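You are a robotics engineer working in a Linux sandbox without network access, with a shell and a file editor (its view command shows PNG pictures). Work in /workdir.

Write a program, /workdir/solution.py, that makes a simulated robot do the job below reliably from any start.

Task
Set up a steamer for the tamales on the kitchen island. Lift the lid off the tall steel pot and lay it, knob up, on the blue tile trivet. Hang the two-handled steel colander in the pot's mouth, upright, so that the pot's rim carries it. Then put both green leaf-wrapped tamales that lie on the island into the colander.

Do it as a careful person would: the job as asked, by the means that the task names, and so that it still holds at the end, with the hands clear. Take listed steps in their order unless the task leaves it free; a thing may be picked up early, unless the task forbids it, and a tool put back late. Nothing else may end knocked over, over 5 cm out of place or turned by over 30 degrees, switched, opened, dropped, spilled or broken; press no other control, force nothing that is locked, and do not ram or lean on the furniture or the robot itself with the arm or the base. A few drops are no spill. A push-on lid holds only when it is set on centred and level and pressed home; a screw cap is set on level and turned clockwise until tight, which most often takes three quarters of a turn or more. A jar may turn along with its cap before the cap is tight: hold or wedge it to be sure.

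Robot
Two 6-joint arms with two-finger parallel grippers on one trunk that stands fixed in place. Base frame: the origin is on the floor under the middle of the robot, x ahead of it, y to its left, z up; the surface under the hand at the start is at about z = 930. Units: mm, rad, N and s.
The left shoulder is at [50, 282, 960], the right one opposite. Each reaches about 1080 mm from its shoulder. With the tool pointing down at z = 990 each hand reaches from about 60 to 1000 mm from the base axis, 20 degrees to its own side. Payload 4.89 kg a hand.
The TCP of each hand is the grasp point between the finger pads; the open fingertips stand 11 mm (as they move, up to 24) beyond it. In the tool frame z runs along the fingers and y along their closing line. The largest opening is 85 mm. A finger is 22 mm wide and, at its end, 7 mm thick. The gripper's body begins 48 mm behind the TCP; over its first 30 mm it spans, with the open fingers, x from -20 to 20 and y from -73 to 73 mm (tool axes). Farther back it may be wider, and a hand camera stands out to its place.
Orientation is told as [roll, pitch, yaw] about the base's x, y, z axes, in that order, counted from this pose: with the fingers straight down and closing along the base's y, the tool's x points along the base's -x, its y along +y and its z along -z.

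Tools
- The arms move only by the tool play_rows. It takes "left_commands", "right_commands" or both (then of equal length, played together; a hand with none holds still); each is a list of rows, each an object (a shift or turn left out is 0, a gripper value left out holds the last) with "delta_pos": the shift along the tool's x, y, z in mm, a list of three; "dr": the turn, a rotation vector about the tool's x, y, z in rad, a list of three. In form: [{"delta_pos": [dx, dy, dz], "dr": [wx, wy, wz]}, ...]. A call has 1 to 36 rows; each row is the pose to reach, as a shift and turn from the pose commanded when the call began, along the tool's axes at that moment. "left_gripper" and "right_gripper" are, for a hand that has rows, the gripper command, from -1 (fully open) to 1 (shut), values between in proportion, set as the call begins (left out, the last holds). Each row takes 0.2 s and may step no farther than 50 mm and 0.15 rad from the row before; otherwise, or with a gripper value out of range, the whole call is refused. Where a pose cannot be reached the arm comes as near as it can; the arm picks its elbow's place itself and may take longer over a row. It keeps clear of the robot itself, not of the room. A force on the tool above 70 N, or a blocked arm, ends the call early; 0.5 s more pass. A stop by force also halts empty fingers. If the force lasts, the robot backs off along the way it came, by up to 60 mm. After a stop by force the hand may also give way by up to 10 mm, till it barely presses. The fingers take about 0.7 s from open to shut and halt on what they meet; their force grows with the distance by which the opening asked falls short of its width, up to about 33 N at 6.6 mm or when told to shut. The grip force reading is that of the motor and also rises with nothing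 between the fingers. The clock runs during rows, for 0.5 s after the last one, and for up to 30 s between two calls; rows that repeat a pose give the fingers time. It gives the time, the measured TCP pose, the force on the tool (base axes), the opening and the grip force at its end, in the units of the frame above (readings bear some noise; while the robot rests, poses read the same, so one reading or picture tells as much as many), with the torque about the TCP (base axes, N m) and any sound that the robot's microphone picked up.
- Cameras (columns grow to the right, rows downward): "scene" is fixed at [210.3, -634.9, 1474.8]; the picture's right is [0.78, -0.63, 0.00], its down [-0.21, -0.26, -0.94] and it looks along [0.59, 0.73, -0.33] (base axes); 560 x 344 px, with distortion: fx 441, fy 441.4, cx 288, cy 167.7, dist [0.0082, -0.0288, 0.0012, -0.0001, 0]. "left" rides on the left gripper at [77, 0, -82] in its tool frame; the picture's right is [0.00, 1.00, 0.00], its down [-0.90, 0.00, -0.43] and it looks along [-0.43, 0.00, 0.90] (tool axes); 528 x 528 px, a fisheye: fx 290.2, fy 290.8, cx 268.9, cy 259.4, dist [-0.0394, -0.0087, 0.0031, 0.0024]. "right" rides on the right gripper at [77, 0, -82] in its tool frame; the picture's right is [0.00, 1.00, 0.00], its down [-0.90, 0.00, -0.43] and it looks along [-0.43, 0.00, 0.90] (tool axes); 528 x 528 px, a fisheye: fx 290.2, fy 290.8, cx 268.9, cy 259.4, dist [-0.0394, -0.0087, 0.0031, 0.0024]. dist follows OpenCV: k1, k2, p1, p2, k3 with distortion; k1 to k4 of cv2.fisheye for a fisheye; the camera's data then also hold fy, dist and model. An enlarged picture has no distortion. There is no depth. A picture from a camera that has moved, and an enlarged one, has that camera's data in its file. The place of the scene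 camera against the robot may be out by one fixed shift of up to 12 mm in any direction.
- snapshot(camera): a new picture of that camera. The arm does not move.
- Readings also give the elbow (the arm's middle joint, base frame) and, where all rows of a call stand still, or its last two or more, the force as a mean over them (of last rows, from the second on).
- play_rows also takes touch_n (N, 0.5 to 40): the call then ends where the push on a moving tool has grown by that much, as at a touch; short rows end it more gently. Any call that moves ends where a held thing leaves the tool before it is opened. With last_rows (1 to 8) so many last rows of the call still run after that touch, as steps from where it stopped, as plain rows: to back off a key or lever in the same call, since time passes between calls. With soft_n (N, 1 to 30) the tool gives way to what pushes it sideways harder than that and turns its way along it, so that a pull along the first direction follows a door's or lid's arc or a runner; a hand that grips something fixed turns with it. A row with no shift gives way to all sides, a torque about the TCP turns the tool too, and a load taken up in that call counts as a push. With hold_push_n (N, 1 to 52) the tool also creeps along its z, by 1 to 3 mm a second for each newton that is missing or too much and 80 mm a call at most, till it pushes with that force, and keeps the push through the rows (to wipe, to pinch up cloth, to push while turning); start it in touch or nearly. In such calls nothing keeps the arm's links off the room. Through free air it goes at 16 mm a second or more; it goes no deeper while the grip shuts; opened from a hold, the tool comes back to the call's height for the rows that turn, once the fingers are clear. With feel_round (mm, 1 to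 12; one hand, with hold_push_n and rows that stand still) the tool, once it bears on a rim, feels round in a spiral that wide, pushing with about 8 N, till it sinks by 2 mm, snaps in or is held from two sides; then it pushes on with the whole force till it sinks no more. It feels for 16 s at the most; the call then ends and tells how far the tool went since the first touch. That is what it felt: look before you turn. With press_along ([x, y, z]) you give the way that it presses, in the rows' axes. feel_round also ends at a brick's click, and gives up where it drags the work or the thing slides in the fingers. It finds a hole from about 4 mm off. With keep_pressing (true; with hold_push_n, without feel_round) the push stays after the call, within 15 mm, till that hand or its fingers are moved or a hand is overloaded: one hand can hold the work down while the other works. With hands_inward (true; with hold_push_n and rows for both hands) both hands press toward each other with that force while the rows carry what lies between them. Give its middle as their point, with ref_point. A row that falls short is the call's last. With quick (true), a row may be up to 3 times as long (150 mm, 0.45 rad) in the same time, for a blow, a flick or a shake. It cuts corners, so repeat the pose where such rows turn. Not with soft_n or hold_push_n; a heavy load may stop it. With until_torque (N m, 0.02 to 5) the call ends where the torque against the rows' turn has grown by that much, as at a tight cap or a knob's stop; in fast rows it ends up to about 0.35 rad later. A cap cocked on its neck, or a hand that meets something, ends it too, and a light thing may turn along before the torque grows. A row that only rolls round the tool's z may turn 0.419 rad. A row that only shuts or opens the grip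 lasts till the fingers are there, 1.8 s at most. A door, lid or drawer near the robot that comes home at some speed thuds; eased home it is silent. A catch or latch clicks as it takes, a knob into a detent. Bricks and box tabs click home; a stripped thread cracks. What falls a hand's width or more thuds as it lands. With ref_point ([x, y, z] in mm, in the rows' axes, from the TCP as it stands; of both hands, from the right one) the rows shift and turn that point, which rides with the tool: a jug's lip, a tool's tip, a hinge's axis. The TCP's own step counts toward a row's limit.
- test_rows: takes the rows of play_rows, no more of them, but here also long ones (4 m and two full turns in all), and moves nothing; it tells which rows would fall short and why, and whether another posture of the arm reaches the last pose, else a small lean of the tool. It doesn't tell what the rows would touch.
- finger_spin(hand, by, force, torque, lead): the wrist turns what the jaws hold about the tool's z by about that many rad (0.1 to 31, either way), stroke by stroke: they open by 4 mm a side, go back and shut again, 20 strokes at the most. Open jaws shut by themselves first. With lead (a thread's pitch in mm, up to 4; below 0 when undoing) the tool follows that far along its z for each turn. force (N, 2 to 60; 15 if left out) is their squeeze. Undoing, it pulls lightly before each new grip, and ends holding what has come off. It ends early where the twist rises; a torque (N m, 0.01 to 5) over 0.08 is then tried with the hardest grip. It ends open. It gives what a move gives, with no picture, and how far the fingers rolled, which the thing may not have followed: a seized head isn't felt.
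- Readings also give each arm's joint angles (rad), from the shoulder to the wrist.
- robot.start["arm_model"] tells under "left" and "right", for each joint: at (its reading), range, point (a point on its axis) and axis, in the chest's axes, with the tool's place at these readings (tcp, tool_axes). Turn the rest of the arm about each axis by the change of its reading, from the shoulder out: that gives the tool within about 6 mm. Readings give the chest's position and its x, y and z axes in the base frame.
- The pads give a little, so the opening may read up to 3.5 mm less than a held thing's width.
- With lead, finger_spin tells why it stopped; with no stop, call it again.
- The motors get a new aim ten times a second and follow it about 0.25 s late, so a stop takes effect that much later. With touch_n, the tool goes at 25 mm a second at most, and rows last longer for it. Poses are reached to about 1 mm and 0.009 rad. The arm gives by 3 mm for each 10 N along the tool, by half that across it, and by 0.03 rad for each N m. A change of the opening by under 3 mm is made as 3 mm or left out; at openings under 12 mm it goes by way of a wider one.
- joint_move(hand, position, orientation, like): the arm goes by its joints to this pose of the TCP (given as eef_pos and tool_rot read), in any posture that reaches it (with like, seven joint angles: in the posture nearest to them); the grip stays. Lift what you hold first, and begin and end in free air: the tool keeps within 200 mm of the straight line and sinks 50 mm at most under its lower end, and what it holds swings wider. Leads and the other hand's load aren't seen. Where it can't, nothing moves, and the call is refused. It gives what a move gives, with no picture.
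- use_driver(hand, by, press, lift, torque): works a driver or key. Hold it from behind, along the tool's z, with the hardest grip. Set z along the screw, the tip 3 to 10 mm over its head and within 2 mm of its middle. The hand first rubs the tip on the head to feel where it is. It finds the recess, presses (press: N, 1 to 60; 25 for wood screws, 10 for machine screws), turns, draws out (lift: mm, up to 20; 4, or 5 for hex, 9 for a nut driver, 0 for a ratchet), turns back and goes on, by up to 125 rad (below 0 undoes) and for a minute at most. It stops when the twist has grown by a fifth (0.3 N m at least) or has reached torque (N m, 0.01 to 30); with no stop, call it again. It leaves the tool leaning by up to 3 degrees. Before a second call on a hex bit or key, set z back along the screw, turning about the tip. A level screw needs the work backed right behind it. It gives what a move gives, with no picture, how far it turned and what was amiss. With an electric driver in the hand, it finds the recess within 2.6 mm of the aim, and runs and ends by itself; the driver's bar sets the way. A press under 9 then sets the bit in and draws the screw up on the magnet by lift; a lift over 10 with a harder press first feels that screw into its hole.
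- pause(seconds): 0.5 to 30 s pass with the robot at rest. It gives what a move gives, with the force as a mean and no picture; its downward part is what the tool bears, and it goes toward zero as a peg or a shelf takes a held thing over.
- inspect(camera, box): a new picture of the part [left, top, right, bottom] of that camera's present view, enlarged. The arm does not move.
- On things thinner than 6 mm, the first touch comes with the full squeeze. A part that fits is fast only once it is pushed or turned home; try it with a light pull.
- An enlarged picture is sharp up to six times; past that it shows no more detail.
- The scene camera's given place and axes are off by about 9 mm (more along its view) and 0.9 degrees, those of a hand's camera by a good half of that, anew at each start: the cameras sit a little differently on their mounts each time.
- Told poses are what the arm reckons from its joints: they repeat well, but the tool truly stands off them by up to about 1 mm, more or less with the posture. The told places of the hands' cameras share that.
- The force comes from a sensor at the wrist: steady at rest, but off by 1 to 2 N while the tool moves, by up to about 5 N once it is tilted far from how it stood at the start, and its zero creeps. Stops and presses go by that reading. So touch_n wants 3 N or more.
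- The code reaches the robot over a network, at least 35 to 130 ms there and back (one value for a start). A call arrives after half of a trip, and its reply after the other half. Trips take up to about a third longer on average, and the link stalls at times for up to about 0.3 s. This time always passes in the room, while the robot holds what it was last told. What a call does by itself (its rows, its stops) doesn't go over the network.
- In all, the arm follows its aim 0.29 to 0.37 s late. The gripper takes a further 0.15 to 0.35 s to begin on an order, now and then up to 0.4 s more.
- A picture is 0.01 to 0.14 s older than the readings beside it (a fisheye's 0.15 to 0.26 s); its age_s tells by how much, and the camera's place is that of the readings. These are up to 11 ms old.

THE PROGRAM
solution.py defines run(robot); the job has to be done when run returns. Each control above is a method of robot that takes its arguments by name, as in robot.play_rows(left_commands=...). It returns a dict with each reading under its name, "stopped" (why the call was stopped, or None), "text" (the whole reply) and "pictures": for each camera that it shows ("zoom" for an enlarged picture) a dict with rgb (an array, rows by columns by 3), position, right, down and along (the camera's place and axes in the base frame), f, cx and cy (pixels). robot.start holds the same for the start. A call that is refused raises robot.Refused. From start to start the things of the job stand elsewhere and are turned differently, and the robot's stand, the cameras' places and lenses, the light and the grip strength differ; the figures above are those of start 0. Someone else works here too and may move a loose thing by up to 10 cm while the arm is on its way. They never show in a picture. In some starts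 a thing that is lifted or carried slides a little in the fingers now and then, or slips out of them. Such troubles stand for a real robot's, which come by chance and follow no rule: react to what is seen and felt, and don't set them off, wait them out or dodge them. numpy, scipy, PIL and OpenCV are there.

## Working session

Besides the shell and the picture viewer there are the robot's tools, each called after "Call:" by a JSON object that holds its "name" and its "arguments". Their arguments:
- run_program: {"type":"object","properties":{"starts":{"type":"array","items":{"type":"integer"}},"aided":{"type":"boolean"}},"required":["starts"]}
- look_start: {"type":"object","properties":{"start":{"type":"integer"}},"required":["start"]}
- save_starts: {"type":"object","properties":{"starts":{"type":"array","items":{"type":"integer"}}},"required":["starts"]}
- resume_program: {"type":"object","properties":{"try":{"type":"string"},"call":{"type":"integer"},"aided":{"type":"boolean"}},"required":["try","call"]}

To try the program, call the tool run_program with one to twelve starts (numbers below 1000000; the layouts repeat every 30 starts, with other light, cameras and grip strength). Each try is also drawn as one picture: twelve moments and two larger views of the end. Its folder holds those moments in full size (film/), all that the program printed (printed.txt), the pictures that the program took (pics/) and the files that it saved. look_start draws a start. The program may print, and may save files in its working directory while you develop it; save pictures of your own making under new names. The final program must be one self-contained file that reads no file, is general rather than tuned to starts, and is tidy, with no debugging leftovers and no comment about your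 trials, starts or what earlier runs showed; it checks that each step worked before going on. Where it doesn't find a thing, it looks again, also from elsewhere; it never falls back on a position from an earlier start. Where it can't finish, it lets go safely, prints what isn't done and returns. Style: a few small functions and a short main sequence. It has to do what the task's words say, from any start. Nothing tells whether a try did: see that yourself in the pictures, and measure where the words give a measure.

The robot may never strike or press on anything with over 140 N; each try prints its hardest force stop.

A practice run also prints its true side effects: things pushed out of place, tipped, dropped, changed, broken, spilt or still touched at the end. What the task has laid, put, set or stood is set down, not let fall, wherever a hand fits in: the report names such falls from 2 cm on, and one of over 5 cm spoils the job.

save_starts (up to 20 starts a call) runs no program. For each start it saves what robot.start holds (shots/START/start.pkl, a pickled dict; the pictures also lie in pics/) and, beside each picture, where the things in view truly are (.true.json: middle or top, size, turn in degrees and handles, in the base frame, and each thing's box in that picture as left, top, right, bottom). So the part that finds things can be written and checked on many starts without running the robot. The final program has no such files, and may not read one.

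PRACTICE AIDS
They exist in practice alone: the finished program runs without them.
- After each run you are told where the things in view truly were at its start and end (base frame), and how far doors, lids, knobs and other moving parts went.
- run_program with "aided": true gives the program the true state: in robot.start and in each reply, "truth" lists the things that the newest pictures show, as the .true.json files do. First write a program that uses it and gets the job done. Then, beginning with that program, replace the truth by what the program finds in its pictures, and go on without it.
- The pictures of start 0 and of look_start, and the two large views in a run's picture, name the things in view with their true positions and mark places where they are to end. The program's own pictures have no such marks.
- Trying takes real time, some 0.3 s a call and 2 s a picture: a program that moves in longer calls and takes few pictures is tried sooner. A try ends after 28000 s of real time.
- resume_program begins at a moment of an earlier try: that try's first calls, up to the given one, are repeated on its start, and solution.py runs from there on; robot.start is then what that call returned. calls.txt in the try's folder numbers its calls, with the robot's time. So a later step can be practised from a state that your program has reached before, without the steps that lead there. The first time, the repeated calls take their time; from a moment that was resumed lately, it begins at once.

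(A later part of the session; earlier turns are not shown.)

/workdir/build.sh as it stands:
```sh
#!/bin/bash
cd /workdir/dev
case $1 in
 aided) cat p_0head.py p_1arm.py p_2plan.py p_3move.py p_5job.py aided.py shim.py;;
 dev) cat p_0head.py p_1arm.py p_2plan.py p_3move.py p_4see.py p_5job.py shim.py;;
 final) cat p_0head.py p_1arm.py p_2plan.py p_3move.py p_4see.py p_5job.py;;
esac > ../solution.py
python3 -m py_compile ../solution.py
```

```bash
cd /workdir; cat dev/p_2plan.py dev/p_3move.py
```

```text
# ---------------------------------------------------------------- grips, resting places and plans

# Grips are tool poses in a thing's frame. Ways are a thing's poses from the way in to where it rests.
Grips = namedtuple("Grips", "at axes cost")
Ways = namedtuple("Ways", "at axes cost")
Plan = namedtuple("Plan", "score hand thing take put")
# Openings to go in with and to let go with; the widths that a good grip reads;
# how far above its place a touch still counts as setting the thing down.
Handling = namedtuple("Handling", "enter release widths short")
HANDLING = {"lid": Handling(75.0, 62.0, (30, 42), 20.0),
            "colander": Handling(44.0, 34.0, (2, 12), 14.0),
            "tamal": Handling(OPEN, 80.0, (54, 76), 40.0)}


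def hoop(radius, z, size, n=16):
    return np.c_[radius * heading(np.arange(n) * 2 * np.pi / n) + z * UP, np.full(n, size)]


LOAD = {"lid": hoop(102, -39, 9),
        "colander": np.vstack([hoop(140, -6, 10), hoop(88, -52, 14), hoop(52, -117, 8)]),
        "tamal": np.array([(x, y, 0, 14) for x in (-51, 0, 51) for y in (-21, 21)], float)}


def lid_grips():
    toward, lean = grid(degrees(0, 350, 10), degrees(30, 72, 6))
    axes = leaning(toward, lean)
    return Grips(1.5 * UP - 8 * axes[..., 2], axes, 5 * lean)


def colander_grips():
    """Across the wall, clear of the handles, so deep that the flange lies behind the pads."""
    toward, spin, skew = grid(np.r_[degrees(40, 140, 10), degrees(220, 320, 10)], [-np.pi / 2, np.pi / 2],
                              degrees(0, 20, 10))
    axes = leaning(toward, np.radians(16), spin) @ euler("Y", -skew)
    return Grips(20 * axes[..., 2] - 113 * heading(toward) - UP, axes, 25 * skew)


def tamal_grips():
    """Across the middle, with the fingertips down at the table; a little askew where the arm needs that."""
    lean, skew, roll = grid(degrees(-10, 62, 6), degrees(-8, 8, 4), degrees(-4, 4, 4))
    axes = euler("ZX", skew, roll) @ leaning(0, lean)
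    high = fingertip(66) * np.cos(lean) + 11 * np.abs(np.sin(lean)) + 42 * np.abs(np.sin(roll)) - STANDS["tamal"]
    back = np.minimum(high / np.cos(lean), 10)[:, None] * axes[..., 2] * [1, 1, 0]
    return Grips(high[:, None] * UP - back, axes, 70 * np.abs(roll) + 50 * np.abs(skew) + 3 * np.abs(lean - 0.3))


GRIPS = {"lid": lid_grips(), "colander": colander_grips(), "tamal": tamal_grips()}
ENOUGH = 12.0
WAY_IN = np.array([1.0, 0.65, 0.3, 0.0])


def ways_to(at, axes, entry, cost, tip=0.0):
    """Straight ways from `at + entry` to `at`; `tip` is a rotation vector that the thing loses on the way."""
    tips = WAY_IN[:, None] * (tip + np.zeros_like(entry))[:, None]
    tipped = Rotation.from_rotvec(tips.reshape(-1, 3)).as_matrix().reshape(tips.shape + (3,))
    return Ways(np.reshape(at, (-1, 1, 3)) + WAY_IN[:, None] * entry[:, None], tipped @ axes[:, None], cost)


def onto(at, yaws):
    return ways_to(at, euler("Z", yaws), np.tile(50 * UP, (len(yaws), 1)), np.zeros(len(yaws)))


def onto_trivet(trivet):
    return onto(trivet.at + STANDS["lid"] * UP, degrees(0, 350, 10))


def into_pot(pot):
    """Straight down; or, where the pot is far, from nearer by and foot first."""
    spin, back, cant = grid(degrees(0, 350, 10), [0, 25, 50], degrees(0, 4, 4))
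    entry = (110 - 0.1 * back)[:, None] * UP - back[:, None] * [1, 0, 0]
    return ways_to(pot.at + COLANDER_OVER_POT * UP, euler("YZ", -cant, spin), entry, 0.08 * back + 90 * cant,
                   np.radians(0.3 * back)[:, None] * [0, -1, 0])


def into_colander(colander, inside):
    """Onto the bowl's floor or the tamal that lies there; a little short of that where the arm can't get so deep."""
    spin, slope, bank, short, ahead, back = grid(degrees(-75, 75, 15), degrees(-20, 30, 10), degrees(-20, 20, 10),
                                                 np.arange(0, 37, 6), [-30, -15, 0, 10], [0, 40, 55, 70])
    depth = 72 - 26 * inside - short
    at = colander.at - depth[:, None] * UP + ahead[:, None] * heading(spin)
    entry = (depth + 38)[:, None] * UP - back[:, None] * heading(spin)
    cost = 0.7 * short + 15 * np.abs(slope) + 20 * np.abs(bank) + 0.4 * np.abs(ahead) + 0.05 * back
    return ways_to(at, euler("ZYX", spin, slope, bank), entry, cost)


def paths(p, R, shifts):
    """Poses shifted step by step, with the steps along the last axis."""
    p = np.stack([p + shift for shift in shifts], -2)
    return p, np.broadcast_to(R[..., None, :, :], p.shape + (3,)).copy()


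def take_paths(thing, grips):
    """The tool's stand-off, grip and first lift."""
    p, R = thing.at + apply(thing.axes, grips.at), thing.axes @ grips.axes
    return paths(p, R, [15 * UP - 55 * R[..., 2], 0, 30 * UP - [10, 0, 0]])


def put_paths(at, axes, grips):
    """The tool's poses for each grip along each way, and last the pose that it draws back to."""
    p, R = at + apply(axes, grips.at[:, None, None]), axes @ grips.axes[:, None, None]
    out = p[..., -1:, :] - 65 * R[..., -1:, :, 2] - [8, 0, 0]
    return np.concatenate([p, out], -2), np.concatenate([R, R[..., -1:, :, :]], -3)


def plan_move(hand, thing, grips, ways, things):
    """The best plan for one hand to take a thing by one of the grips and set it down by one of the ways.

    A single grip is one that the hand has already.
    """
    handling, held = HANDLING[thing.kind], len(grips.cost) == 1
    take = take_paths(thing, grips)
    joints = joints_for(hand, *take)[0]
    waiting = arm_balls(OTHER[hand], joints_for(OTHER[hand], *lookout(OTHER[hand]))[0])
    free = np.minimum(room(hand, *take, handling.enter, things), apart(arm_balls(hand, joints), waiting).min(-1))
    free = np.full(1, ENOUGH) if held else np.minimum(free, ENOUGH)
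    keep = np.argsort(grips.cost - free)[:30]
    keep = keep[free[keep] > 0]
    grips, plan = Grips(*(v[keep] for v in grips)), Plan(-np.inf, hand, thing, None, None)
    sample = np.unique(np.geomspace(1, len(ways.cost), 10 ** 6 if held else 20000).astype(int)) - 1
    for some in np.array_split(np.argsort(ways.cost)[sample], len(sample) // 150 + 1):
        at, axes, cost = (v[some] for v in ways)
        if not len(keep) or plan.score > (free[keep] - grips.cost).max() - cost[0] - 1:
            break
        p, R = put_paths(at, axes, grips)
        margin = np.minimum(free[keep, None], room(hand, p, R, handling.release, things))
        margin = np.minimum(margin, clearance(placed(LOAD[thing.kind], at[:, :2], axes[:, :2]), things).min(-1))
        swing = np.abs(joints_for(hand, p[:, :, 0], R[:, :, 0])[0] - joints[keep, None, -1]).max(-1)
        score = margin - grips.cost[:, None] - cost - swing - 8 * np.maximum(swing - (0 if held else 2), 0)
        score[margin <= 0] = -np.inf
        g, k = np.unravel_index(score.argmax(), score.shape)
        if score[g, k] > plan.score:
            plan = Plan(score[g, k], hand, thing, list(zip(take[0][keep[g]], take[1][keep[g]])), list(zip(p[g, k], R[g, k])))
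    return plan


def either_way(thing):
    return [thing, thing._replace(axes=thing.axes * [-1, -1, 1])] if thing.kind == "tamal" else [thing]


def best_plan(thing, ways, things, setbacks):
    """The best plan of either hand. After setbacks other grips get a chance, and so does the other hand."""
    grips, tries = GRIPS[thing.kind], sum(setbacks.values())
    grips = grips._replace(cost=grips.cost + 3 * tries * np.random.default_rng(tries).random(len(grips.cost)))
    plans = (plan_move(hand, end, grips, ways, things) for hand in SIDE for end in either_way(thing))
    return max(plans, key=lambda plan: plan.score - 5 * setbacks[plan.hand] ** 2)


def plan_turning(tamal, things):
    """A hand and a path for its shut fingers that push a tamal round by one end, to where it is easier to grip."""
    options = []
    for start, side, turn in zip(*grid(yaw(tamal) + np.array([0, np.pi]), [-1, 1], degrees(20, 80, 15))):
        pivot, sweep = tamal.at - 80 * heading(start), start + side * np.linspace(0.22, -turn, 8)
        after = Thing("tamal", pivot + 80 * heading(sweep[-1]), euler("Z", sweep[-1]))
        if after.at[1] < min(tamal.at[1], -230) or clearance(placed(LOAD["tamal"], after.at, after.axes), things) < 15:
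            continue
        tips = pivot + 130 * heading(sweep) + 46 * side * heading(sweep + np.pi / 2)
        tips = np.vstack([tips[0] + 45 * UP, tips, tips[-2] + 45 * UP])
        for hand in SIDE:
            toward, lean = grid(reach_heading(hand, tamal.at) + degrees(-40, 40, 10), degrees(18, 60, 6))
            R = np.repeat(leaning(toward, lean)[:, None], len(tips), 1)
            p = tips - fingertip(0) * R[..., 2] + (11 * np.sin(lean) - 10)[:, None, None] * UP
            margin = np.minimum(room(hand, p, R, 0.0, things), ENOUGH)
            k = np.argmax(margin - lean)
            if margin[k] > 0:
                ease = max(room(hand, *take_paths(end, GRIPS["tamal"]), OPEN, things).max() for end in either_way(after))
                options.append((min(ease, 30) + 0.3 * margin[k] - 5 * turn - 15 * lean[k], hand, list(zip(p[k], R[k]))))
    if not options:
        raise Stuck("no arm reaches the tamal")
    return max(options, key=lambda option: option[0])[1:]


def route(hand, start, goal, riding, things, other_arm):
    """Poses along a path through the joints that arches over the things, and swerves where that isn't enough."""
    a, b = joints_for(hand, *start)[0], joints_for(hand, *goal)[0]
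    arch = np.stack(grid(*[[0, 0.06, 0.13, 0.22, 0.33, 0.46]] * 2))[..., None] * [0, -1, 0, -1, 0, 0]
    chance = np.random.default_rng(0)
    best, least = None, np.inf
    for swerve in np.r_[0, np.repeat([0.08, 0.16, 0.3], 4)]:
        out, back = arch + swerve * chance.normal(size=arch.shape)
        corners = np.broadcast_arrays(a, a + out, b + back, b)
        q = np.concatenate([np.linspace(u, v, n, axis=1) for u, v, n in zip(corners, corners[1:], (12, 40, 12))], 1)
        p, R, _ = posture(hand, q)
        balls = np.concatenate([arm_balls(hand, q), placed(riding, p, R)], -2)
        free = np.minimum(clearance(balls, things), (balls[..., 2] - balls[..., 3]).min(-1) - TABLE)
        free = np.minimum(free, apart(balls, other_arm))
        cost = (np.maximum(55 - free, 0) ** 2).mean(-1) + 100 * (np.linalg.norm(out, axis=-1) + np.linalg.norm(back, axis=-1))
        ends = min(free[0, 0], free[0, -1])
        cost += 200 * np.maximum(min(ends, 15) - free.min(-1), 0)
        cost[(free.min(-1) < min(4, ends - 2)) | ((q < LOW) | (q > HIGH)).any((1, 2))] = np.inf
        if cost.min() < least:
            best, least = list(zip(p[cost.argmin()], R[cost.argmin()])), cost.min()
        if least < 1200:
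            break
    if best is None:
        raise Stuck(f"no free way for the {hand} arm")
    return best


# ---------------------------------------------------------------- moving the arms

def turn_between(a, b):
    return Rotation.from_matrix(b @ a.T).as_rotvec()


def pace(poses, mm):
    """Evenly spaced poses along a path, at most `mm` apart (and turning in proportion)."""
    turns = [turn_between(a[1], b[1]) for a, b in zip(poses, poses[1:])]
    steps = [max(np.linalg.norm(b[0] - a[0]) / mm, np.linalg.norm(turn) / min(0.13, mm / 250), 1e-6)
             for a, b, turn in zip(poses, poses[1:], turns)]
    marks = np.r_[0, np.cumsum(steps)]
    paced = []
    for s in np.interp(np.linspace(0, marks[-1], int(marks[-1]) + 2)[1:], marks, np.arange(len(marks))):
        k = min(int(s), len(turns) - 1)
        paced.append((poses[k][0] + (s - k) * (poses[k + 1][0] - poses[k][0]),
                      Rotation.from_rotvec((s - k) * turns[k]).as_matrix() @ poses[k][1]))
    return paced


class Arm:
    """One arm, with its latest readings and what it holds."""

    def __init__(self, robot, hand):
        self.robot, self.hand, self.readings = robot, hand, robot.start
        self.load, self.asked = None, OPEN

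    def read(self, name):
        return self.readings[f"{self.hand}_{name}"]

    def pose(self):
        return np.array(self.read("eef_pos"), float), Rotation.from_euler("xyz", self.read("tool_rot")).as_matrix() @ DOWN

    def balls(self):
        arm = arm_balls(self.hand, joints_for(self.hand, *self.pose())[0])
        return np.vstack([arm, placed(finger_balls(self.read("width")), *self.pose())])

    def play(self, poses, opening=None, **options):
        """Play the poses as rows; returns why that was stopped, or None."""
        if opening is not None:
            self.asked = opening
            options[f"{self.hand}_gripper"] = 1 - 2 * opening / OPEN
        for first in range(0, len(poses), 36):
            p, R = self.pose()
            rows = [{"delta_pos": ((at - p) @ R).tolist(), "dr": (turn_between(R, axes) @ R).tolist()}
                    for at, axes in poses[first:first + 36]]
            try:
                self.readings = self.robot.play_rows(**{f"{self.hand}_commands": rows}, **options)
            except self.robot.Refused as refusal:
                return f"refused ({refusal})"
            if self.readings["stopped"]:
                return self.readings["stopped"]
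        return None

    def follow(self, poses, mm=40.0, opening=None, **options):
        return self.play(pace([self.pose()] + list(poses), mm), opening, **options)

    def go(self, poses, mm=40.0, opening=None, **options):
        """Follow a path that has to be free."""
        stopped = self.follow(poses, mm, opening, **options)
        if stopped or np.linalg.norm(self.pose()[0] - poses[-1][0]) > 10:
            raise Stuck(f"The {self.hand} arm did not get there: {stopped or 'it fell short'}")

    def grip(self, opening):
        """Set the fingers and wait till they stand still."""
        self.play([self.pose()] * 4, opening)
        for _ in range(5):
            before = self.read("width")
            self.play([self.pose()])
            if abs(self.read("width") - before) < 0.5:
                break

    def pinch(self):
        """Grip something soft on the table, no harder than it needs.

        The fingertips brush the table as they shut and then ease off it, so that the jaws settle slowly:
        after an abrupt halt they would drive on with the force meant for a rigid thing.
        """
        p, R = self.pose()
        for opening in (63.7, 60.5, 57.3):
            self.go([(p - 4 * UP, R)], 5, OPEN)
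            self.play([(p + rise * UP, R) for rise in np.r_[-4, -4, np.linspace(-4, 3, 11)]], opening)
            self.grip(opening)
            if self.read("finger_force") > 4.3:
                break

    def release(self, kind):
        self.grip(max(self.asked, HANDLING[kind].release))
        self.load = None

    def take_over(self, thing):
        """Note that a thing with this pose rides with the tool."""
        p, R = self.pose()
        self.load = Thing(thing.kind, (thing.at - p) @ R, R.T @ thing.axes)

    def carried(self):
        p, R = self.pose()
        return Thing(self.load.kind, p + R @ self.load.at, R @ self.load.axes)

    def grip_on_load(self):
        return Grips(-(self.load.at @ self.load.axes)[None], self.load.axes.T[None], np.zeros(1))

    def holds(self):
        least, most = HANDLING[self.load.kind].widths if self.load else (0, 0)
        return least < self.read("width") < most and self.read("finger_force") > 1.5

    def confirm_grip(self):
        if not self.holds():
            raise Stuck(f"The {self.load.kind} is not in the {self.hand} hand")
```

```bash
cd /workdir; cat dev/p_4see.py
```

```text
# ---------------------------------------------------------------- pictures

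EDGE = 0.06
ISLAND = np.stack(grid(np.arange(360, 1130, 8.0), np.arange(-440, 620, 8.0), TABLE), -1)


class View:
    """A hand camera's picture. `error` says how the camera truly sits: a shift and a turn in its own axes."""

    def __init__(self, picture, error):
        self.picture = picture
        axes = np.c_[picture["right"], picture["down"], picture["along"]]
        self.at = picture["position"] + axes @ error[:3]
        self.axes = axes @ Rotation.from_rotvec(error[3:]).as_matrix()
        self.lens = np.array([[picture["f"], 0, picture["cx"]], [0, picture["fy"], picture["cy"]], [0, 0, 1]])

    def pixels(self, points):
        x, y, z = ((points.reshape(-1, 3) - self.at) @ self.axes).T.astype(np.float32)
        off = np.sqrt(x * x + y * y) + 1e-6
        angle = np.minimum(np.arctan2(off, z), 1.6)
        scale = angle * np.polyval(np.r_[self.picture["dist"][::-1], 1].astype(np.float32), angle ** 2) / off
        (fx, _, cx), (_, fy, cy), _ = self.lens.astype(np.float32)
        return np.stack([cx + fx * scale * x, cy + fy * scale * y], -1).reshape(points.shape[:-1] + (2,))

    def on_table(self, pixels):
        rays = cv2.fisheye.undistortPoints(pixels[:, None].astype(float), self.lens, self.picture["dist"])[:, 0]
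        rays = np.c_[rays, np.ones(len(rays))] @ self.axes.T
        return self.at + rays * (TABLE - self.at[2]) / rays[:, 2:]


def read_off(sheet, pixels):
    flat = cv2.remap(sheet, pixels.reshape(len(pixels), -1, 2), None, cv2.INTER_LINEAR)
    return flat.reshape(pixels.shape[:-1] + sheet.shape[2:])


def same_grain(views):
    """The pixels at which two views show the same spots of the island's top."""
    x, y = np.meshgrid(np.arange(380, 1100, 1.5), np.arange(-400, 700, 1.5))
    top = np.dstack([x, y, np.full(x.shape, TABLE)])
    greys = [np.log(read_off(view.picture["rgb"].mean(-1, np.float32), view.pixels(top)) + 10) for view in views]
    a, b = (np.clip(cv2.GaussianBlur(grey, None, 1.5) - cv2.GaussianBlur(grey, None, 8), -0.2, 0.2) for grey in greys)
    spots = []
    for row, col in zip(*grid(*(np.arange(40, n - 40, 24) for n in x.shape))):
        match = cv2.matchTemplate(b[row - 40:row + 41, col - 40:col + 41], a[row - 20:row + 21, col - 20:col + 21],
                                  cv2.TM_CCOEFF_NORMED)
        _, peak, _, (u, v) = cv2.minMaxLoc(match)
        if 0.6 < peak < 1 and 0 < min(u, v) and max(u, v) < 40:
            spots.append((top[row, col], top[row + v - 20, col + u - 20]))
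    return [view.pixels(np.reshape(spots, (-1, 2, 3))[:, k]) for k, view in enumerate(views)]


def calibrate(pictures):
    """How a hand's camera truly sits: the error with which its pictures from several poses agree best."""
    usual = np.repeat([3.0, 0.005], 3)
    pairs = [(pair, same_grain([View(picture, np.zeros(6)) for picture in pair])) for pair in combinations(pictures, 2)]

    def misfit(error):
        gaps = [View(a, usual * error).on_table(u) - View(b, usual * error).on_table(v)
                for (a, b), (u, v) in pairs if len(u) > 20]
        return np.concatenate([error] + gaps, axis=None)

    return usual * least_squares(misfit, least_squares(misfit, np.zeros(6), loss="soft_l1").x, loss="cauchy").x


class Sight(View):
    """A view with maps of its edges and colours, and of where the robot's balls leave the room in the clear."""

    def __init__(self, picture, error, balls):
        super().__init__(picture, error)
        self.clear = np.zeros(picture["rgb"].shape[:2], np.float32)
        cv2.circle(self.clear, (round(picture["cx"]), round(picture["cy"])), round(1.04 * picture["f"]), 1, -1)
        for ball, (u, v) in zip(balls, self.pixels(balls[:, :3])):
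            ray = ball[:3] - self.at
            if ray @ self.axes[:, 2] > ball[3]:
                size = 1.15 * picture["f"] * np.arcsin(ball[3] / np.linalg.norm(ray))
                cv2.circle(self.clear, (round(u), round(v)), round(size), 0, -1)
        light = np.log(cv2.GaussianBlur(picture["rgb"].astype(np.float32), None, 0.7) + 8)
        slope = (cv2.Sobel(light, -1, 1, 0) + 1j * cv2.Sobel(light, -1, 0, 1)) / 8
        edge = (slope ** 2).mean(-1) / ((np.abs(slope) ** 2).mean(-1) + EDGE ** 2)
        top = self.pixels(ISLAND[None])
        r, g, b = np.moveaxis(light - np.median(read_off(light, top)[read_off(self.clear, top) > 0.5], 0), -1, 0)
        bright = np.maximum(g + 2 * (g - b) - 1.05, 1.5 * (light[..., 1] - np.log(185)))
        yellow = np.clip(5 * bright, 0, 1) * np.clip(10 * (g - b - 0.1), 0, 1)
        self.maps = {"edge": np.dstack([edge.real, edge.imag]), "yellow": yellow,
                     "green": np.clip(5 * np.minimum(g - b + 1.7 * (g - r) - 0.12, 2 * (g - b)), 0, 1) * (1 - yellow),
                     "blue": np.clip(6 * (b - r - 0.34), 0, 1)}

    def past(self, things):
        """The same sight without the parts that these things fill."""
        sight = copy(self)
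        sight.clear = self.clear.copy()
        for thing in things:
            shell = np.concatenate([ring(radius, z) for radius, z in SECTIONS[thing.kind] if radius < 125])
            cv2.fillConvexPoly(sight.clear, cv2.convexHull(self.pixels(thing.at + shell @ thing.axes.T).astype(np.int32)), 0)
        return sight

    def blurred(self, name, pixels):
        """A map, blurred; what is hidden shows no edge and may have any colour."""
        sheet = self.maps[name].copy()
        sheet[self.clear == 0] = 0 if name == "edge" else 0.3
        return cv2.GaussianBlur(sheet, None, pixels)


# ---------------------------------------------------------------- finding things

def ring(radius, z, n=40):
    return radius * heading(np.linspace(0, 2 * np.pi, n + 1)) + z * UP


def handles(root, bar, half, z):
    corners = np.array([(root, -half, z), (bar - 3, -half, z), (bar, -half / 2, z), (bar, half / 2, z),
                        (bar - 3, half, z), (root, half, z)])
    one = np.transpose([np.interp(np.linspace(0, 5, 11), range(6), v) for v in corners.T])
    return one, one * [-1, 1, 1]


def strokes(*lines):
    """Both ends of each short piece of some lines."""
    return np.concatenate([np.stack([line[:-1], line[1:]], 1) for line in lines])


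def patch(x, y):
    """Pairs of points, inside and outside of a rectangle's sides."""
    steps = list(zip(*grid(np.linspace(-0.8, 0.8, 5), [1.5, 6.0, 16.0], [-1, 1])))
    return np.array([[(a * x, s * (y - d), 0), (a * x, s * (y + d), 0)] for a, d, s in steps]
                    + [[(s * (x - d), a * y, 0), (s * (x + d), a * y, 0)] for a, d, s in steps])


# The map in which a thing shows, its outline, and the least likeness at which it counts as seen.
LOOKS = {"pot": ("edge", strokes(ring(103, -5), ring(107, 0)), 0.3),
         "lid": ("edge", strokes(ring(110.5, -42.5, 64), ring(18, 0, 28)), 0.3),
         "colander": ("edge", strokes(ring(112, -5.5), ring(119, -1), ring(58, -105, 20), *handles(122, 147, 31, -4)), 0.3),
         "tamal": ("green", patch(64, 35), 0.35),
         "trivet": ("blue", patch(85, 85), 0.35),
         "block": ("yellow", patch(52, 33), 0.25)}


def likeness(sights, kind, at, axes, blur=0.7):
    """How well each sight shows a thing's edges or colour at each of these poses, from 0 to about 1."""
    name, pairs, _ = LOOKS[kind]
    points = at[:, None, None] + (pairs.reshape(-1, 3) @ np.swapaxes(axes, -1, -2)).reshape(-1, len(pairs), 2, 3)
    scores = []
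    for sight in sights:
        sheet = sight.blurred(name, blur * sight.lens[0, 0] / np.linalg.norm(at.mean(0) - sight.at))
        pixels = sight.pixels(points)
        if name == "edge":
            u, v = np.moveaxis(pixels[:, :, 1] - pixels[:, :, 0], -1, 0)
            edge = read_off(sheet, (pixels[:, :, 1] + pixels[:, :, 0]) / 2)
            scores.append(((edge[..., 0] * (v * v - u * u) - edge[..., 1] * 2 * u * v) / (u * u + v * v + 1e-6)).mean(-1))
        else:
            scores.append(-np.diff(read_off(sheet, pixels)).mean((-1, -2)))
    return np.array(scores)


def evidence(sights, thing):
    """How surely a thing is at its pose: its likeness over the parts that are in the clear."""
    points = (thing.at + LOOKS[thing.kind][1] @ thing.axes.T)[None]
    clear = np.array([read_off(sight.clear, sight.pixels(points)).mean() for sight in sights])
    scores = likeness(sights, thing.kind, thing.at[None], thing.axes[None])[:, 0]
    return scores.sum() / max(clear.sum(), 0.6)


def is_seen(sights, thing, expected=False):
    """Whether the pictures show a thing; less will do where it is expected."""
    return evidence(sights, thing) > LOOKS[thing.kind][2] * (0.65 if expected else 1)


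def fit(sights, thing, shift, turn):
    """A thing's pose, refined by a narrowing search from a doubt in each of its shifts and turns."""
    chance, doubt = np.random.default_rng(0), np.r_[shift * np.ones(3), turn * np.ones(3)]
    mean, spread = np.zeros(6), np.eye(6)
    for blur in np.geomspace(1 + 0.4 * doubt[0], 0.7, 12):
        tries = chance.multivariate_normal(mean, spread, 300)
        turns = Rotation.from_rotvec(tries[:, 3:] * doubt[3:]).as_matrix()
        scores = likeness(sights, thing.kind, thing.at + tries[:, :3] * doubt[:3], turns @ thing.axes, blur).sum(0)
        best = tries[np.argsort(0.002 * dot(tries, tries) - scores)[:30]]
        mean, spread = best.mean(0), 1.1 * np.cov(best.T) + 0.15 * spread
    return Thing(thing.kind, thing.at + mean[:3] * doubt[:3], Rotation.from_rotvec(mean[3:] * doubt[3:]).as_matrix() @ thing.axes)


def best_yaw(sights, thing):
    axes = thing.axes @ euler("Z", degrees(-90, 87, 3))
    return thing._replace(axes=axes[likeness(sights, thing.kind, np.tile(thing.at, (len(axes), 1)), axes, 2.0).sum(0).argmax()])


def find(sights, kind, z, near=None):
    """All level things of a kind at a height, the surest first; on the whole island, or near a place."""
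    name = LOOKS[kind][0]
    places = ISLAND + (z - TABLE) * UP
    if near is not None:
        places = places[np.hypot(*(places - near)[:, :2].T) < 130]
    if name != "edge":
        places = places[np.max([read_off(s.maps[name] * s.clear, s.pixels(places[None]))[0] for s in sights], 0) > 0.4]
    if not len(places):
        return []
    yaws = euler("Z", [0.0] if name == "edge" else degrees(0, 165, 15))
    scores = np.array([likeness(sights, kind, places, axes[None], 4.0).sum(0) for axes in yaws])
    found, least = [], 0.4 * scores.max()
    while scores.max() > least and len(found) < 3:
        k, n = np.unravel_index(scores.argmax(), scores.shape)
        thing = fit(sights, Thing(kind, places[n], yaws[k]), [6, 6, 0], [0, 0, 0.12])
        found.append(fit(sights, best_yaw(sights, thing), [2, 2, 0], [0, 0, 0.04]))
        scores[:, np.linalg.norm(places - places[n], axis=-1) < 70] = 0
    found = [thing for thing in found if is_seen(sights, thing, near is not None)]
    found.sort(key=lambda thing: -evidence(sights, thing))
    return [thing for k, thing in enumerate(found) if all(gap(thing.at, surer.at) > 65 for surer in found[:k])]
```

```bash
cd /workdir; cat dev/p_5job.py; cat dev/shim.py
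```

```text
# ---------------------------------------------------------------- keeping track of things

class Job:
    """The arms, their cameras and what is known of the things on the island."""

    def __init__(self, robot):
        self.robot = robot
        self.arms = {hand: Arm(robot, hand) for hand in SIDE}
        self.errors = {hand: np.zeros(6) for hand in SIDE}
        self.things, self.laid_in, self.setbacks = {}, 0, Counter()

    def others(self, name=None):
        return [thing for key, thing in self.things.items() if key != name]

    def travel(self, arm, goal, opening=None, name=None):
        """Bring a hand, and the thing `name` in it, through free air to a pose."""
        riding = finger_balls(max(arm.read("width"), opening or 0))
        if name:
            riding = np.vstack([riding, placed(LOAD[arm.load.kind], arm.load.at, arm.load.axes)])
        path = route(arm.hand, arm.pose(), goal, riding, self.others(name), self.arms[OTHER[arm.hand]].balls())
        arm.go(path, 28 if name else 45, opening)

    def park(self, arm):
        if np.linalg.norm(arm.pose()[0] - lookout(arm.hand)[0]) > 10:
            self.travel(arm, lookout(arm.hand), OPEN)

    def snap(self, hand):
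        """A hand camera's picture, once the arm is at rest."""
        self.arms[hand].readings = self.robot.pause(seconds=0.5)
        return self.robot.snapshot(camera=hand)["pictures"][hand]

    def look(self, *hands):
        balls = np.vstack([arm.balls() for arm in self.arms.values()])
        return [Sight(self.snap(hand), self.errors[hand], balls) for hand in hands]


def standing(kind):
    return TABLE + STANDS[kind]


def keep_or_find(sights, kind, known, heights):
    """A thing at about its known pose if it is seen there, else at the first of the heights at which it is found."""
    if known:
        known = fit(sights, known, 4, [0.04, 0.04, 0.02])
    found = [known] if known and is_seen(sights, known) else []
    for z in heights:
        found = found or find(sights, kind, z)
    return found[0] if found else None


def settle(sights, known, found):
    """Of a known pose and a newly found one, the known one stays unless the pictures clearly speak for the other."""
    return found if found and (not known or evidence(sights, found) > evidence(sights, known) + 0.23) else known


def recognise(job, sights):
    """Bring what is known of the things up to date; tells whether all of them are accounted for."""
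    old, new, rim = job.things, {}, standing("pot")
    new["colander"] = keep_or_find(sights, "colander", old.get("colander"), [standing("colander"), rim + COLANDER_OVER_POT])
    heights = [standing("lid") + 4, rim + LID_OVER_POT]
    if new["colander"] and new["colander"].at[2] > rim:
        heights = heights[:1]
    elif "pot" not in old:
        heights = heights[1:]
    new["lid"] = keep_or_find(sights, "lid", old.get("lid"), heights)
    covers = [thing for thing in new.values() if thing and thing.at[2] > rim]
    if covers:
        new["pot"] = Thing("pot", covers[0].at - (covers[0].at[2] - rim) * covers[0].axes[:, 2], np.eye(3))
    else:
        new["pot"] = next(iter(find(sights, "pot", rim, old["pot"].at if "pot" in old else None)), None)
    sights = [sight.past([thing for thing in new.values() if thing]) for sight in sights]
    for kind in ("trivet", "block"):
        new[kind] = settle(sights, old.get(kind), next(iter(find(sights, kind, standing(kind))), None))
    tamales = find(sights, "tamal", standing("tamal"))[:2]
    for k, tamal in enumerate(sorted(tamales, key=lambda thing: thing.at[0])):
        known = [thing for thing in old.values() if thing.kind == "tamal" and gap(thing.at, tamal.at) < 40]
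        new[f"tamal {k}"] = settle(sights, next(iter(known), None), tamal)
    job.things = {**{name: thing for name, thing in old.items() if thing.kind != "tamal"},
                  **{name: thing for name, thing in new.items() if thing}}
    job.laid_in = min(job.laid_in, 2 - len(tamales))
    return all(new[kind] for kind in ("pot", "lid", "colander", "trivet")) and len(tamales) + job.laid_in == 2


def survey(job):
    """Look over the island from the lookouts, and from elsewhere while something is missing."""
    for arm in job.arms.values():
        job.park(arm)
    sights = job.look(*SIDE)
    for x, hand in [(x, hand) for x in (720.0, 480.0) for hand in ("right", "left")]:
        if recognise(job, sights):
            return
        with suppress(Stuck):
            job.travel(job.arms[hand], (np.array([x, 180 * SIDE[hand], 1380]), leaning(-0.6 * SIDE[hand], x / 900)))
            sights += job.look(hand)
        job.park(job.arms[hand])
    recognise(job, sights)


def get_bearings(job):
    """Calibrate both hand cameras on the way to the lookouts."""
    for hand, arm in job.arms.items():
        job.travel(arm, (np.array([520.0, 260 * SIDE[hand], 1290]), leaning(0, 0, SIDE[hand] * np.pi / 2)))
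        pictures = [job.robot.start["pictures"][hand], job.snap(hand)]
        job.park(arm)
        job.errors[hand] = calibrate(pictures + [job.snap(hand)])


# ---------------------------------------------------------------- the steps

Step = namedtuple("Step", "words name target ways")


def look_closely(job, arm, name, expected, slack):
    """A thing's pose from a hand's camera close by; it has to lie within `slack` of where it is expected."""
    sights, kind = job.look(arm.hand), expected.kind
    found = [fit(sights, expected, [3, 3, 0], [0, 0, 0.04])] + find(sights, kind, expected.at[2], expected.at)
    found = [thing for thing in found if is_seen(sights, thing, True)]
    if not found:
        raise Stuck(f"The {kind} is not to be seen where it was")
    seen = job.things[name] = max(found, key=lambda thing: evidence(sights, thing) - 0.002 * gap(thing.at, expected.at))
    turn = (yaw(seen) - yaw(expected) + np.pi / 2) % np.pi - np.pi / 2 if kind == "tamal" else 0.0
    if gap(seen.at, expected.at) + 100 * abs(turn) > slack:
        raise Stuck(f"The {kind} is not where it was")
    return Thing(kind, seen.at, euler("Z", turn) @ expected.axes)


def take(job, name, plan):
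    """Go to a thing, look at it from close by, grip it and lift it."""
    arm, kind = job.arms[plan.hand], plan.thing.kind
    job.travel(arm, plan.take[0], HANDLING[kind].enter)
    seen = look_closely(job, arm, name, plan.thing, 30)
    spin = seen.axes @ plan.thing.axes.T
    off, grip, lifted = ((seen.at + spin @ (p - plan.thing.at), spin @ R) for p, R in plan.take)
    arm.go([off, (grip[0] + 0.65 * (off[0] - grip[0]), grip[1])], 15)
    look_closely(job, arm, name, seen, 9)
    arm.go([grip], 4, touch_n=5)
    look_closely(job, arm, name, seen, 15)
    arm.take_over(seen)
    if kind == "tamal":
        arm.pinch()
    else:
        arm.grip(0.0)
    arm.confirm_grip()
    arm.go([lifted], 8)
    arm.confirm_grip()


def look_at_load(job, arm, target):
    """Check with both cameras how the thing sits in the hand, and where the thing `target` stands that is to bear it."""
    sights = job.look(*SIDE)
    held = arm.carried()
    arm.confirm_grip()
    arm.take_over(settle(sights, held, fit(sights, held, [2, 2, 4], 0.04)))
    if target:
        sights, known = [sight.past([arm.carried()]) for sight in sights], job.things[target]
        near = known if target == "trivet" else fit(sights, known, [3, 3, 0], 0)
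        job.things[target] = settle(sights, near, next(iter(find(sights, target, known.at[2], known.at)), None))


def put(job, arm, step, above):
    """Carry the held thing to a pose above its place, check on both from there, and set it down."""
    handling = HANDLING[arm.load.kind]
    for _ in range(4):
        job.travel(arm, above, name=step.name)
        look_at_load(job, arm, step.target)
        ways = step.ways()
        plan = plan_move(arm.hand, arm.carried(), arm.grip_on_load(), ways, job.others(step.name))
        if plan.put is None:
            break
        above, *way, (p, R), out = plan.put
        if np.linalg.norm(above[0] - arm.pose()[0]) < 40 and np.linalg.norm(turn_between(arm.pose()[1], above[1])) < 0.35:
            arm.go([above], 15)
            arm.follow(way + [(p - 5 * UP, R)], 5, touch_n=5)
            if arm.carried().at[2] < ways.at[:, -1, 2].min() + handling.short:
                job.things[step.name] = arm.carried()
                arm.release(arm.load.kind)
                return arm.go([out], 12)
            arm.go([above], 10)
    raise Stuck(f"The {arm.load.kind} does not go down there")


def let_go(job, arm, name):
    """After trouble, put back what the hand still holds, open it and draw it back."""
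    if arm.holds():
        origin = job.things[name]
        back = Step("", name, None, lambda: onto(origin.at, yaw(origin) + degrees(-30, 30, 10)))
        plan = plan_move(arm.hand, arm.carried(), arm.grip_on_load(), back.ways(), job.others(name))
        with suppress(Stuck):
            if plan.put:
                return put(job, arm, back, plan.put[0])
    p, R = arm.pose()
    if arm.holds():
        arm.follow([(p - (arm.carried().at[2] - standing(arm.load.kind)) * UP, R)], 5, touch_n=5)
    kind = job.things[name].kind
    if arm.load:
        del job.things[name]
    arm.release(kind)
    arm.follow([(arm.pose()[0] - 60 * R[..., 2], R)], 12)


def turn_round(job, name):
    """Push a tamal round that no hand can grip as it lies."""
    hand, (above, start, *sweep, away) = plan_turning(job.things[name], job.others(name))
    arm = job.arms[hand]
    job.travel(arm, above, 0.0)
    stopped = arm.follow([start], 5, touch_n=5) or arm.follow(sweep, 5, touch_n=8)
    p, R = arm.pose()
    arm.go([(p + 45 * UP, R) if stopped else away], 10)


def stopover(job, step, score):
    """A step and its plan to a bare spot from which an arm gets the thing to its goal with a better score, or None."""
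    thing, others = job.things[step.name], job.others(step.name)
    spots = np.stack(grid(np.arange(540, 720, 20.0), np.arange(-160, 240, 20.0), TABLE + 20, 0.0), -1)
    spot = spots[np.argmax(np.minimum(clearance(spots[:, None], others), 170) - 0.1 * np.hypot(*(spots[:, :2] - [600, 0]).T))]
    spot = np.r_[spot[:2], standing(thing.kind)]
    onward = max((plan_move(hand, Thing(thing.kind, spot, euler("Z", reach_heading(hand, spot))), GRIPS[thing.kind],
                            step.ways(), others) for hand in SIDE), key=lambda plan: plan.score)
    if onward.score > score + 8 and gap(spot, thing.at) > 40:
        turns = degrees(0, 350, 10)
        ways = onto(spot, yaw(onward.thing) + turns)._replace(cost=30 * np.abs(np.sin(turns)))
        plan = best_plan(thing, ways, others, job.setbacks)
        if plan.put:
            return Step("", step.name, None, lambda: ways), plan
    return None


def sees_tamal_inside(job, arm):
    """Whether a hand is over the colander and its camera shows leaf green in the bowl."""
    bowl, sight = job.things["colander"].at, job.look(arm.hand)[0]
    green = read_off(sight.maps["green"] + sight.maps["yellow"], sight.pixels(bowl + ring(25, -55)[None])).mean()
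    return gap(arm.pose()[0], bowl) < 170 and green > 0.25


def attempt(job, step):
    """Try a step, or one that leads up to it; after trouble the hand is left empty."""
    if not {step.name, step.target} <= set(job.things):
        raise Stuck(f"Something is missing to {step.words}")
    thing = job.things[step.name]
    plan = best_plan(thing, step.ways(), job.others(step.name), job.setbacks)
    step, plan = (plan.score < 0 and stopover(job, step, plan.score)) or (step, plan)
    if not plan.put and thing.kind == "tamal":
        return turn_round(job, step.name)
    if not plan.put:
        raise Stuck(f"No arm can {step.words}")
    arm = job.arms[plan.hand]
    try:
        take(job, step.name, plan)
        put(job, arm, step, plan.put[0])
        job.setbacks.clear()
    except Stuck as trouble:
        print(f"{trouble}.")
        job.setbacks[arm.hand] += 1
        let_go(job, arm, step.name)
    if step.target == "colander" and sees_tamal_inside(job, arm):
        job.laid_in += 1


def rests_on(job, name, base, height, most_tilt):
    thing, base = job.things.get(name), job.things.get(base)
    return thing and base and np.linalg.norm(thing.at - base.at - height * UP) < 20 and tilt(thing) < most_tilt


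def steps_left(job):
    """What is still to do, in its order. After a setback the other tamal gets its turn."""
    steps, loose = [], sum(thing.kind == "tamal" for thing in job.things.values())
    if not rests_on(job, "lid", "trivet", STANDS["lid"], 0.15):
        steps.append(Step("lay the lid on the trivet", "lid", "trivet", lambda: onto_trivet(job.things["trivet"])))
    if not rests_on(job, "colander", "pot", COLANDER_OVER_POT, 0.14):
        steps.append(Step("hang the colander in the pot", "colander", "pot", lambda: into_pot(job.things["pot"])))
    tamal = f"tamal {sum(job.setbacks.values()) % max(loose, 1)}"
    return steps + [Step("put a tamal into the colander", tamal, "colander",
                         lambda: into_colander(job.things["colander"], job.laid_in))] * (2 - job.laid_in)


def run(robot):
    job = Job(robot)
    with suppress(Stuck):
        get_bearings(job)
    for rounds_left in range(20, -1, -1):
        try:
            survey(job)
            steps = steps_left(job)
            if not steps or not rounds_left or sum(job.setbacks.values()) > 6:
                break
            attempt(job, steps[0])
        except Stuck as trouble:
            print(f"{trouble}.")
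            job.setbacks["both"] += 1
    for step in steps_left(job):
        print("Not done:", step.words)


# ---- development shim
import pickle as _pk, time as _tm, builtins as _bi
_f=open('trace.txt','w')
def print(*a): _bi.print(*a,file=_f,flush=True); (not str(a[0]).startswith(('PLAN','  '))) and _bi.print(*a)
class _Spy:
    def __init__(s,robot):
        s.r=robot; s.start=robot.start; s.Refused=robot.Refused; s.last_truth=robot.start.get('truth',[]); s.tag='start'; s.log=[]; s.calls=[]; s.n=0; s.note(robot.start,'start',{})
    def note(s,r,name,kw):
        T=r.get('truth')
        if T is not None: s.last_truth=T
        if 'clock' in r: s.now={k:v for k,v in r.items() if k not in('pictures','truth','text','arm_model')}
        s.calls.append(dict(n=s.n,name=name,hand='left' if 'left_commands' in kw else 'right' if 'right_commands' in kw else None,kw={k:v for k,v in kw.items() if 'commands' not in k},truth=T,now=s.now,stopped=r.get('stopped'),fresh='clock' in r))
        if r.get('stopped'): print(f'    [{s.n}] stop',r['stopped'][:90])
        for cam,p in r['pictures'].items():
            q={k:v for k,v in p.items() if k!='rgb'}; q['png']=cv2.imencode('.png',p['rgb'])[1]
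            s.log.append(dict(n=s.n,tag=s.tag,cam=cam,pic=q,truth=T,now=s.now))
    def __getattr__(s,name):
        def call(**kw):
            s.n+=1
            r=getattr(s.r,name)(**kw); s.note(r,name,kw); return r
        return call
def _tagged(f,tag):
    def g(*a,**k):
        SPY.tag=tag(*a); return f(*a,**k)
    return g
survey=_tagged(survey,lambda *a:'survey'); get_bearings=_tagged(get_bearings,lambda *a:'cal')
look_closely=_tagged(look_closely,lambda *a:('close ' if a[4]>20 else 'at ')+a[3].kind); look_at_load=_tagged(look_at_load,lambda *a:'load '+a[1].load.kind)
def _err(t):
    k={'stock pot':('pot',86),'stock pot lid':('lid',21),'colander':('colander',62.5),'tile trivet':('trivet',4),'leaf-wrapped tamal':('tamal',0),'block of cheese':('block',0)}
    C=[np.array(x['centre'])+k[x['name']][1]*t.axes[:,2] for x in _recent() if k.get(x['name'],(0,))[0]==t.kind]
    return f"{t.kind}{np.round(t.at).astype(int).tolist()} t{np.degrees(tilt(t)):.0f} "+(f"e{np.round(min((t.at-c for c in C),key=np.linalg.norm)).astype(int).tolist()}" if C else '')
def _recent(): return [t for c in SPY.calls[-4:] for t in c['truth'] or []][::-1]
def _after(f,show):
    def g(*a,**k):
        r=f(*a,**k); print(f'  [{SPY.n}]',show(r,*a)); return r
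    return g
recognise=_after(recognise,lambda r,job,S:f'SURVEY {bool(r)} in={job.laid_in} '+' | '.join(_err(t)+f' {evidence(S,t):.2f}' for t in job.things.values()))
look_closely=_after(look_closely,lambda r,*a:'CLOSE '+_err(r))
look_at_load=_after(look_at_load,lambda r,job,arm,t:'LOAD '+_err(arm.carried())+(' -> '+_err(job.things[t]) if t else ''))
best_plan=_after(best_plan,lambda r,*a:f'PLAN {r.thing.kind} {r.hand} {r.score:.1f} {r.put and r.put[-2][0].round()}')
sees_tamal_inside=_after(_tagged(sees_tamal_inside,lambda *a:'inside'),lambda r,*a:f'INSIDE {r}')
calibrate=_after(calibrate,lambda r,*a:f'CAL {r[:3].round(1)} {np.degrees(r[3:]).round(2)}')
_run=run
def run(robot):
    global SPY
    SPY=spy=_Spy(robot); t0=_tm.process_time()
    try: _run(spy)
    finally:
        _pk.dump(spy.log,open('log.pkl','wb')); _pk.dump(spy.calls,open('calls.pkl','wb')); print('  cpu',round(_tm.process_time()-t0))
```

```bash
cd /workdir; echo ------; cat dev/far.py; echo ------; cat dev/offline.py; echo -----; cat dev/vh.py; ls runs | tail -5; ls shots
```

```text
------
import sys,time
exec(''.join(open('dev/'+f).read() for f in ['p_0head.py','p_1arm.py','p_2plan.py','offline.py']))
def after(s):
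    W=layout(s); W['lid']=Thing('lid',W['trivet'].at+48*UP,np.eye(3)); W['colander']=Thing('colander',W['pot'].at+48*UP,np.eye(3)); return W
def gripable(t,others):
    best=(-99,)
    for h in SIDE:
        for e in either_way(t):
            m=room(h,*take_paths(e,GRIPS['tamal']),OPEN,others); sc=np.where(m>0,np.minimum(m,12)-GRIPS['tamal'].cost,-50+m/100); k=sc.argmax()
            if sc[k]>best[0]:
                R=GRIPS['tamal'].axes[k]; best=(sc[k],h[0],m[k],np.degrees(np.arccos(-R[2,2])),np.degrees(np.arcsin(R[0,1])),np.degrees(np.arcsin(R[2,1])))
    return best
if __name__=='__main__':
  for s in range(20):
    W=after(s); out=f"{s} pot{W['pot'].at[:2].round().astype(int).tolist()}"
    for n in ('tamal0','tamal1'):
        t=W[n]; b=gripable(t,[v for k,v in W.items() if k!=n and (v.kind!='tamal' or v.at[0]>t.at[0])])
        out+=f" | {t.at[:2].round().astype(int).tolist()} y{(np.degrees(yaw(t))+90)%180-90:.0f} {b[1]} m{b[2]:.0f} L{b[3]:.0f} s{b[4]:.0f} r{b[5]:.0f}"
    print(out)
------
import json,os,pickle,time
def layout(s):
    th={}
    for c in ['scene','left','right']:
        for t in json.load(open(f'shots/{s}/pics/000_{c}.true.json'))['things']: th[(t['name'],tuple(t['centre']))]=t
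    return from_truth(list(th.values()))
def from_truth(L):
    W={};n=0
    for t in L:
        c=np.array(t['centre'],float); ax=euler('Z',np.radians(t.get('yaw',0)))
        k={'stock pot':('pot',86),'stock pot lid':('lid',21),'colander':('colander',62.5),'tile trivet':('trivet',4),'leaf-wrapped tamal':('tamal',0),'block of cheese':('block',0)}[t['name']]
        name=k[0]
        if name=='tamal': name+=str(n); n+=1
        W[name]=Thing(k[0],c+k[1]*UP,ax)
    return W
-----
import sys,time,os; sys.path.insert(0,'dev')
from data import *
DEBUG={}
exec(''.join(open('dev/'+f).read() for f in ['p_0head.py','p_1arm.py','p_2plan.py','p_4see.py']))
np.set_printoptions(precision=2,suppress=True,linewidth=200)
RUNS=sorted(glob.glob('runs/008_start*')+glob.glob('runs/009_start1?')+glob.glob('runs/011_start4?'))
def truth(e):
    W={};n=0
    for t in e['truth']:
        k={'stock pot':('pot',86),'stock pot lid':('lid',21),'colander':('colander',62.5),'tile trivet':('trivet',4),'leaf-wrapped tamal':('tamal',0),'block of cheese':('block',0)}.get(t['name'])
        if not k: continue
        name=k[0]
        if name=='tamal': name+=str(n); n+=1
        W[name]=Thing(k[0],np.array(t['centre'],float)+k[1]*UP,euler('Z',np.radians(t.get('yaw',0))))
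    return W
def tool(e,h): return np.array(e['now'][h+'_eef_pos']),Rotation.from_euler('xyz',e['now'][h+'_tool_rot']).as_matrix()@DOWN
CAL=pickle.load(open('dev/cal.pkl','rb'))
def sight(d,e):
    B=[]
    for h in SIDE:
        p,R=tool(e,h); B.append(placed(finger_balls(e['now'][h+'_width']),p,R))
        B.append(placed(BODY_BALLS[:3],p,R) if h==e['cam'] else arm_balls(h,joints_for(h,p,R)[0]))
    return Sight(e['pic'],CAL[d,e['cam']],np.vstack(B))
import re
def newruns(*pats):
    D=sorted(d for p in pats for d in glob.glob('runs/'+p) if os.path.exists(d+'/trace.txt'))
    for d in D:
        c=re.findall(r'CAL \[(.*?)\] \[(.*?)\]',open(d+'/trace.txt').read())
        for h,(a,b) in zip(SIDE,c): CAL[d,h]=np.r_[np.array(a.split(),float),np.radians(np.array(b.split(),float))]
    return D
def draw(s,things,im=None):
    im=s.picture['rgb'].copy() if im is None else im
    for t,c in things:
        for u,v in s.pixels(t.at+LOOKS[t.kind][1].mean(1)@t.axes.T): cv2.circle(im,(round(u),round(v)),1,c,-1)
    return im
049_start63
050_start33
050_start34
050_start44
050_start63
0
1
10
11
12
13
14
15
16
17
18
19
2
3
4
5
6
7
8
9
```

```bash
cd /workdir; ./build.sh dev
```

```text
(no output)
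```

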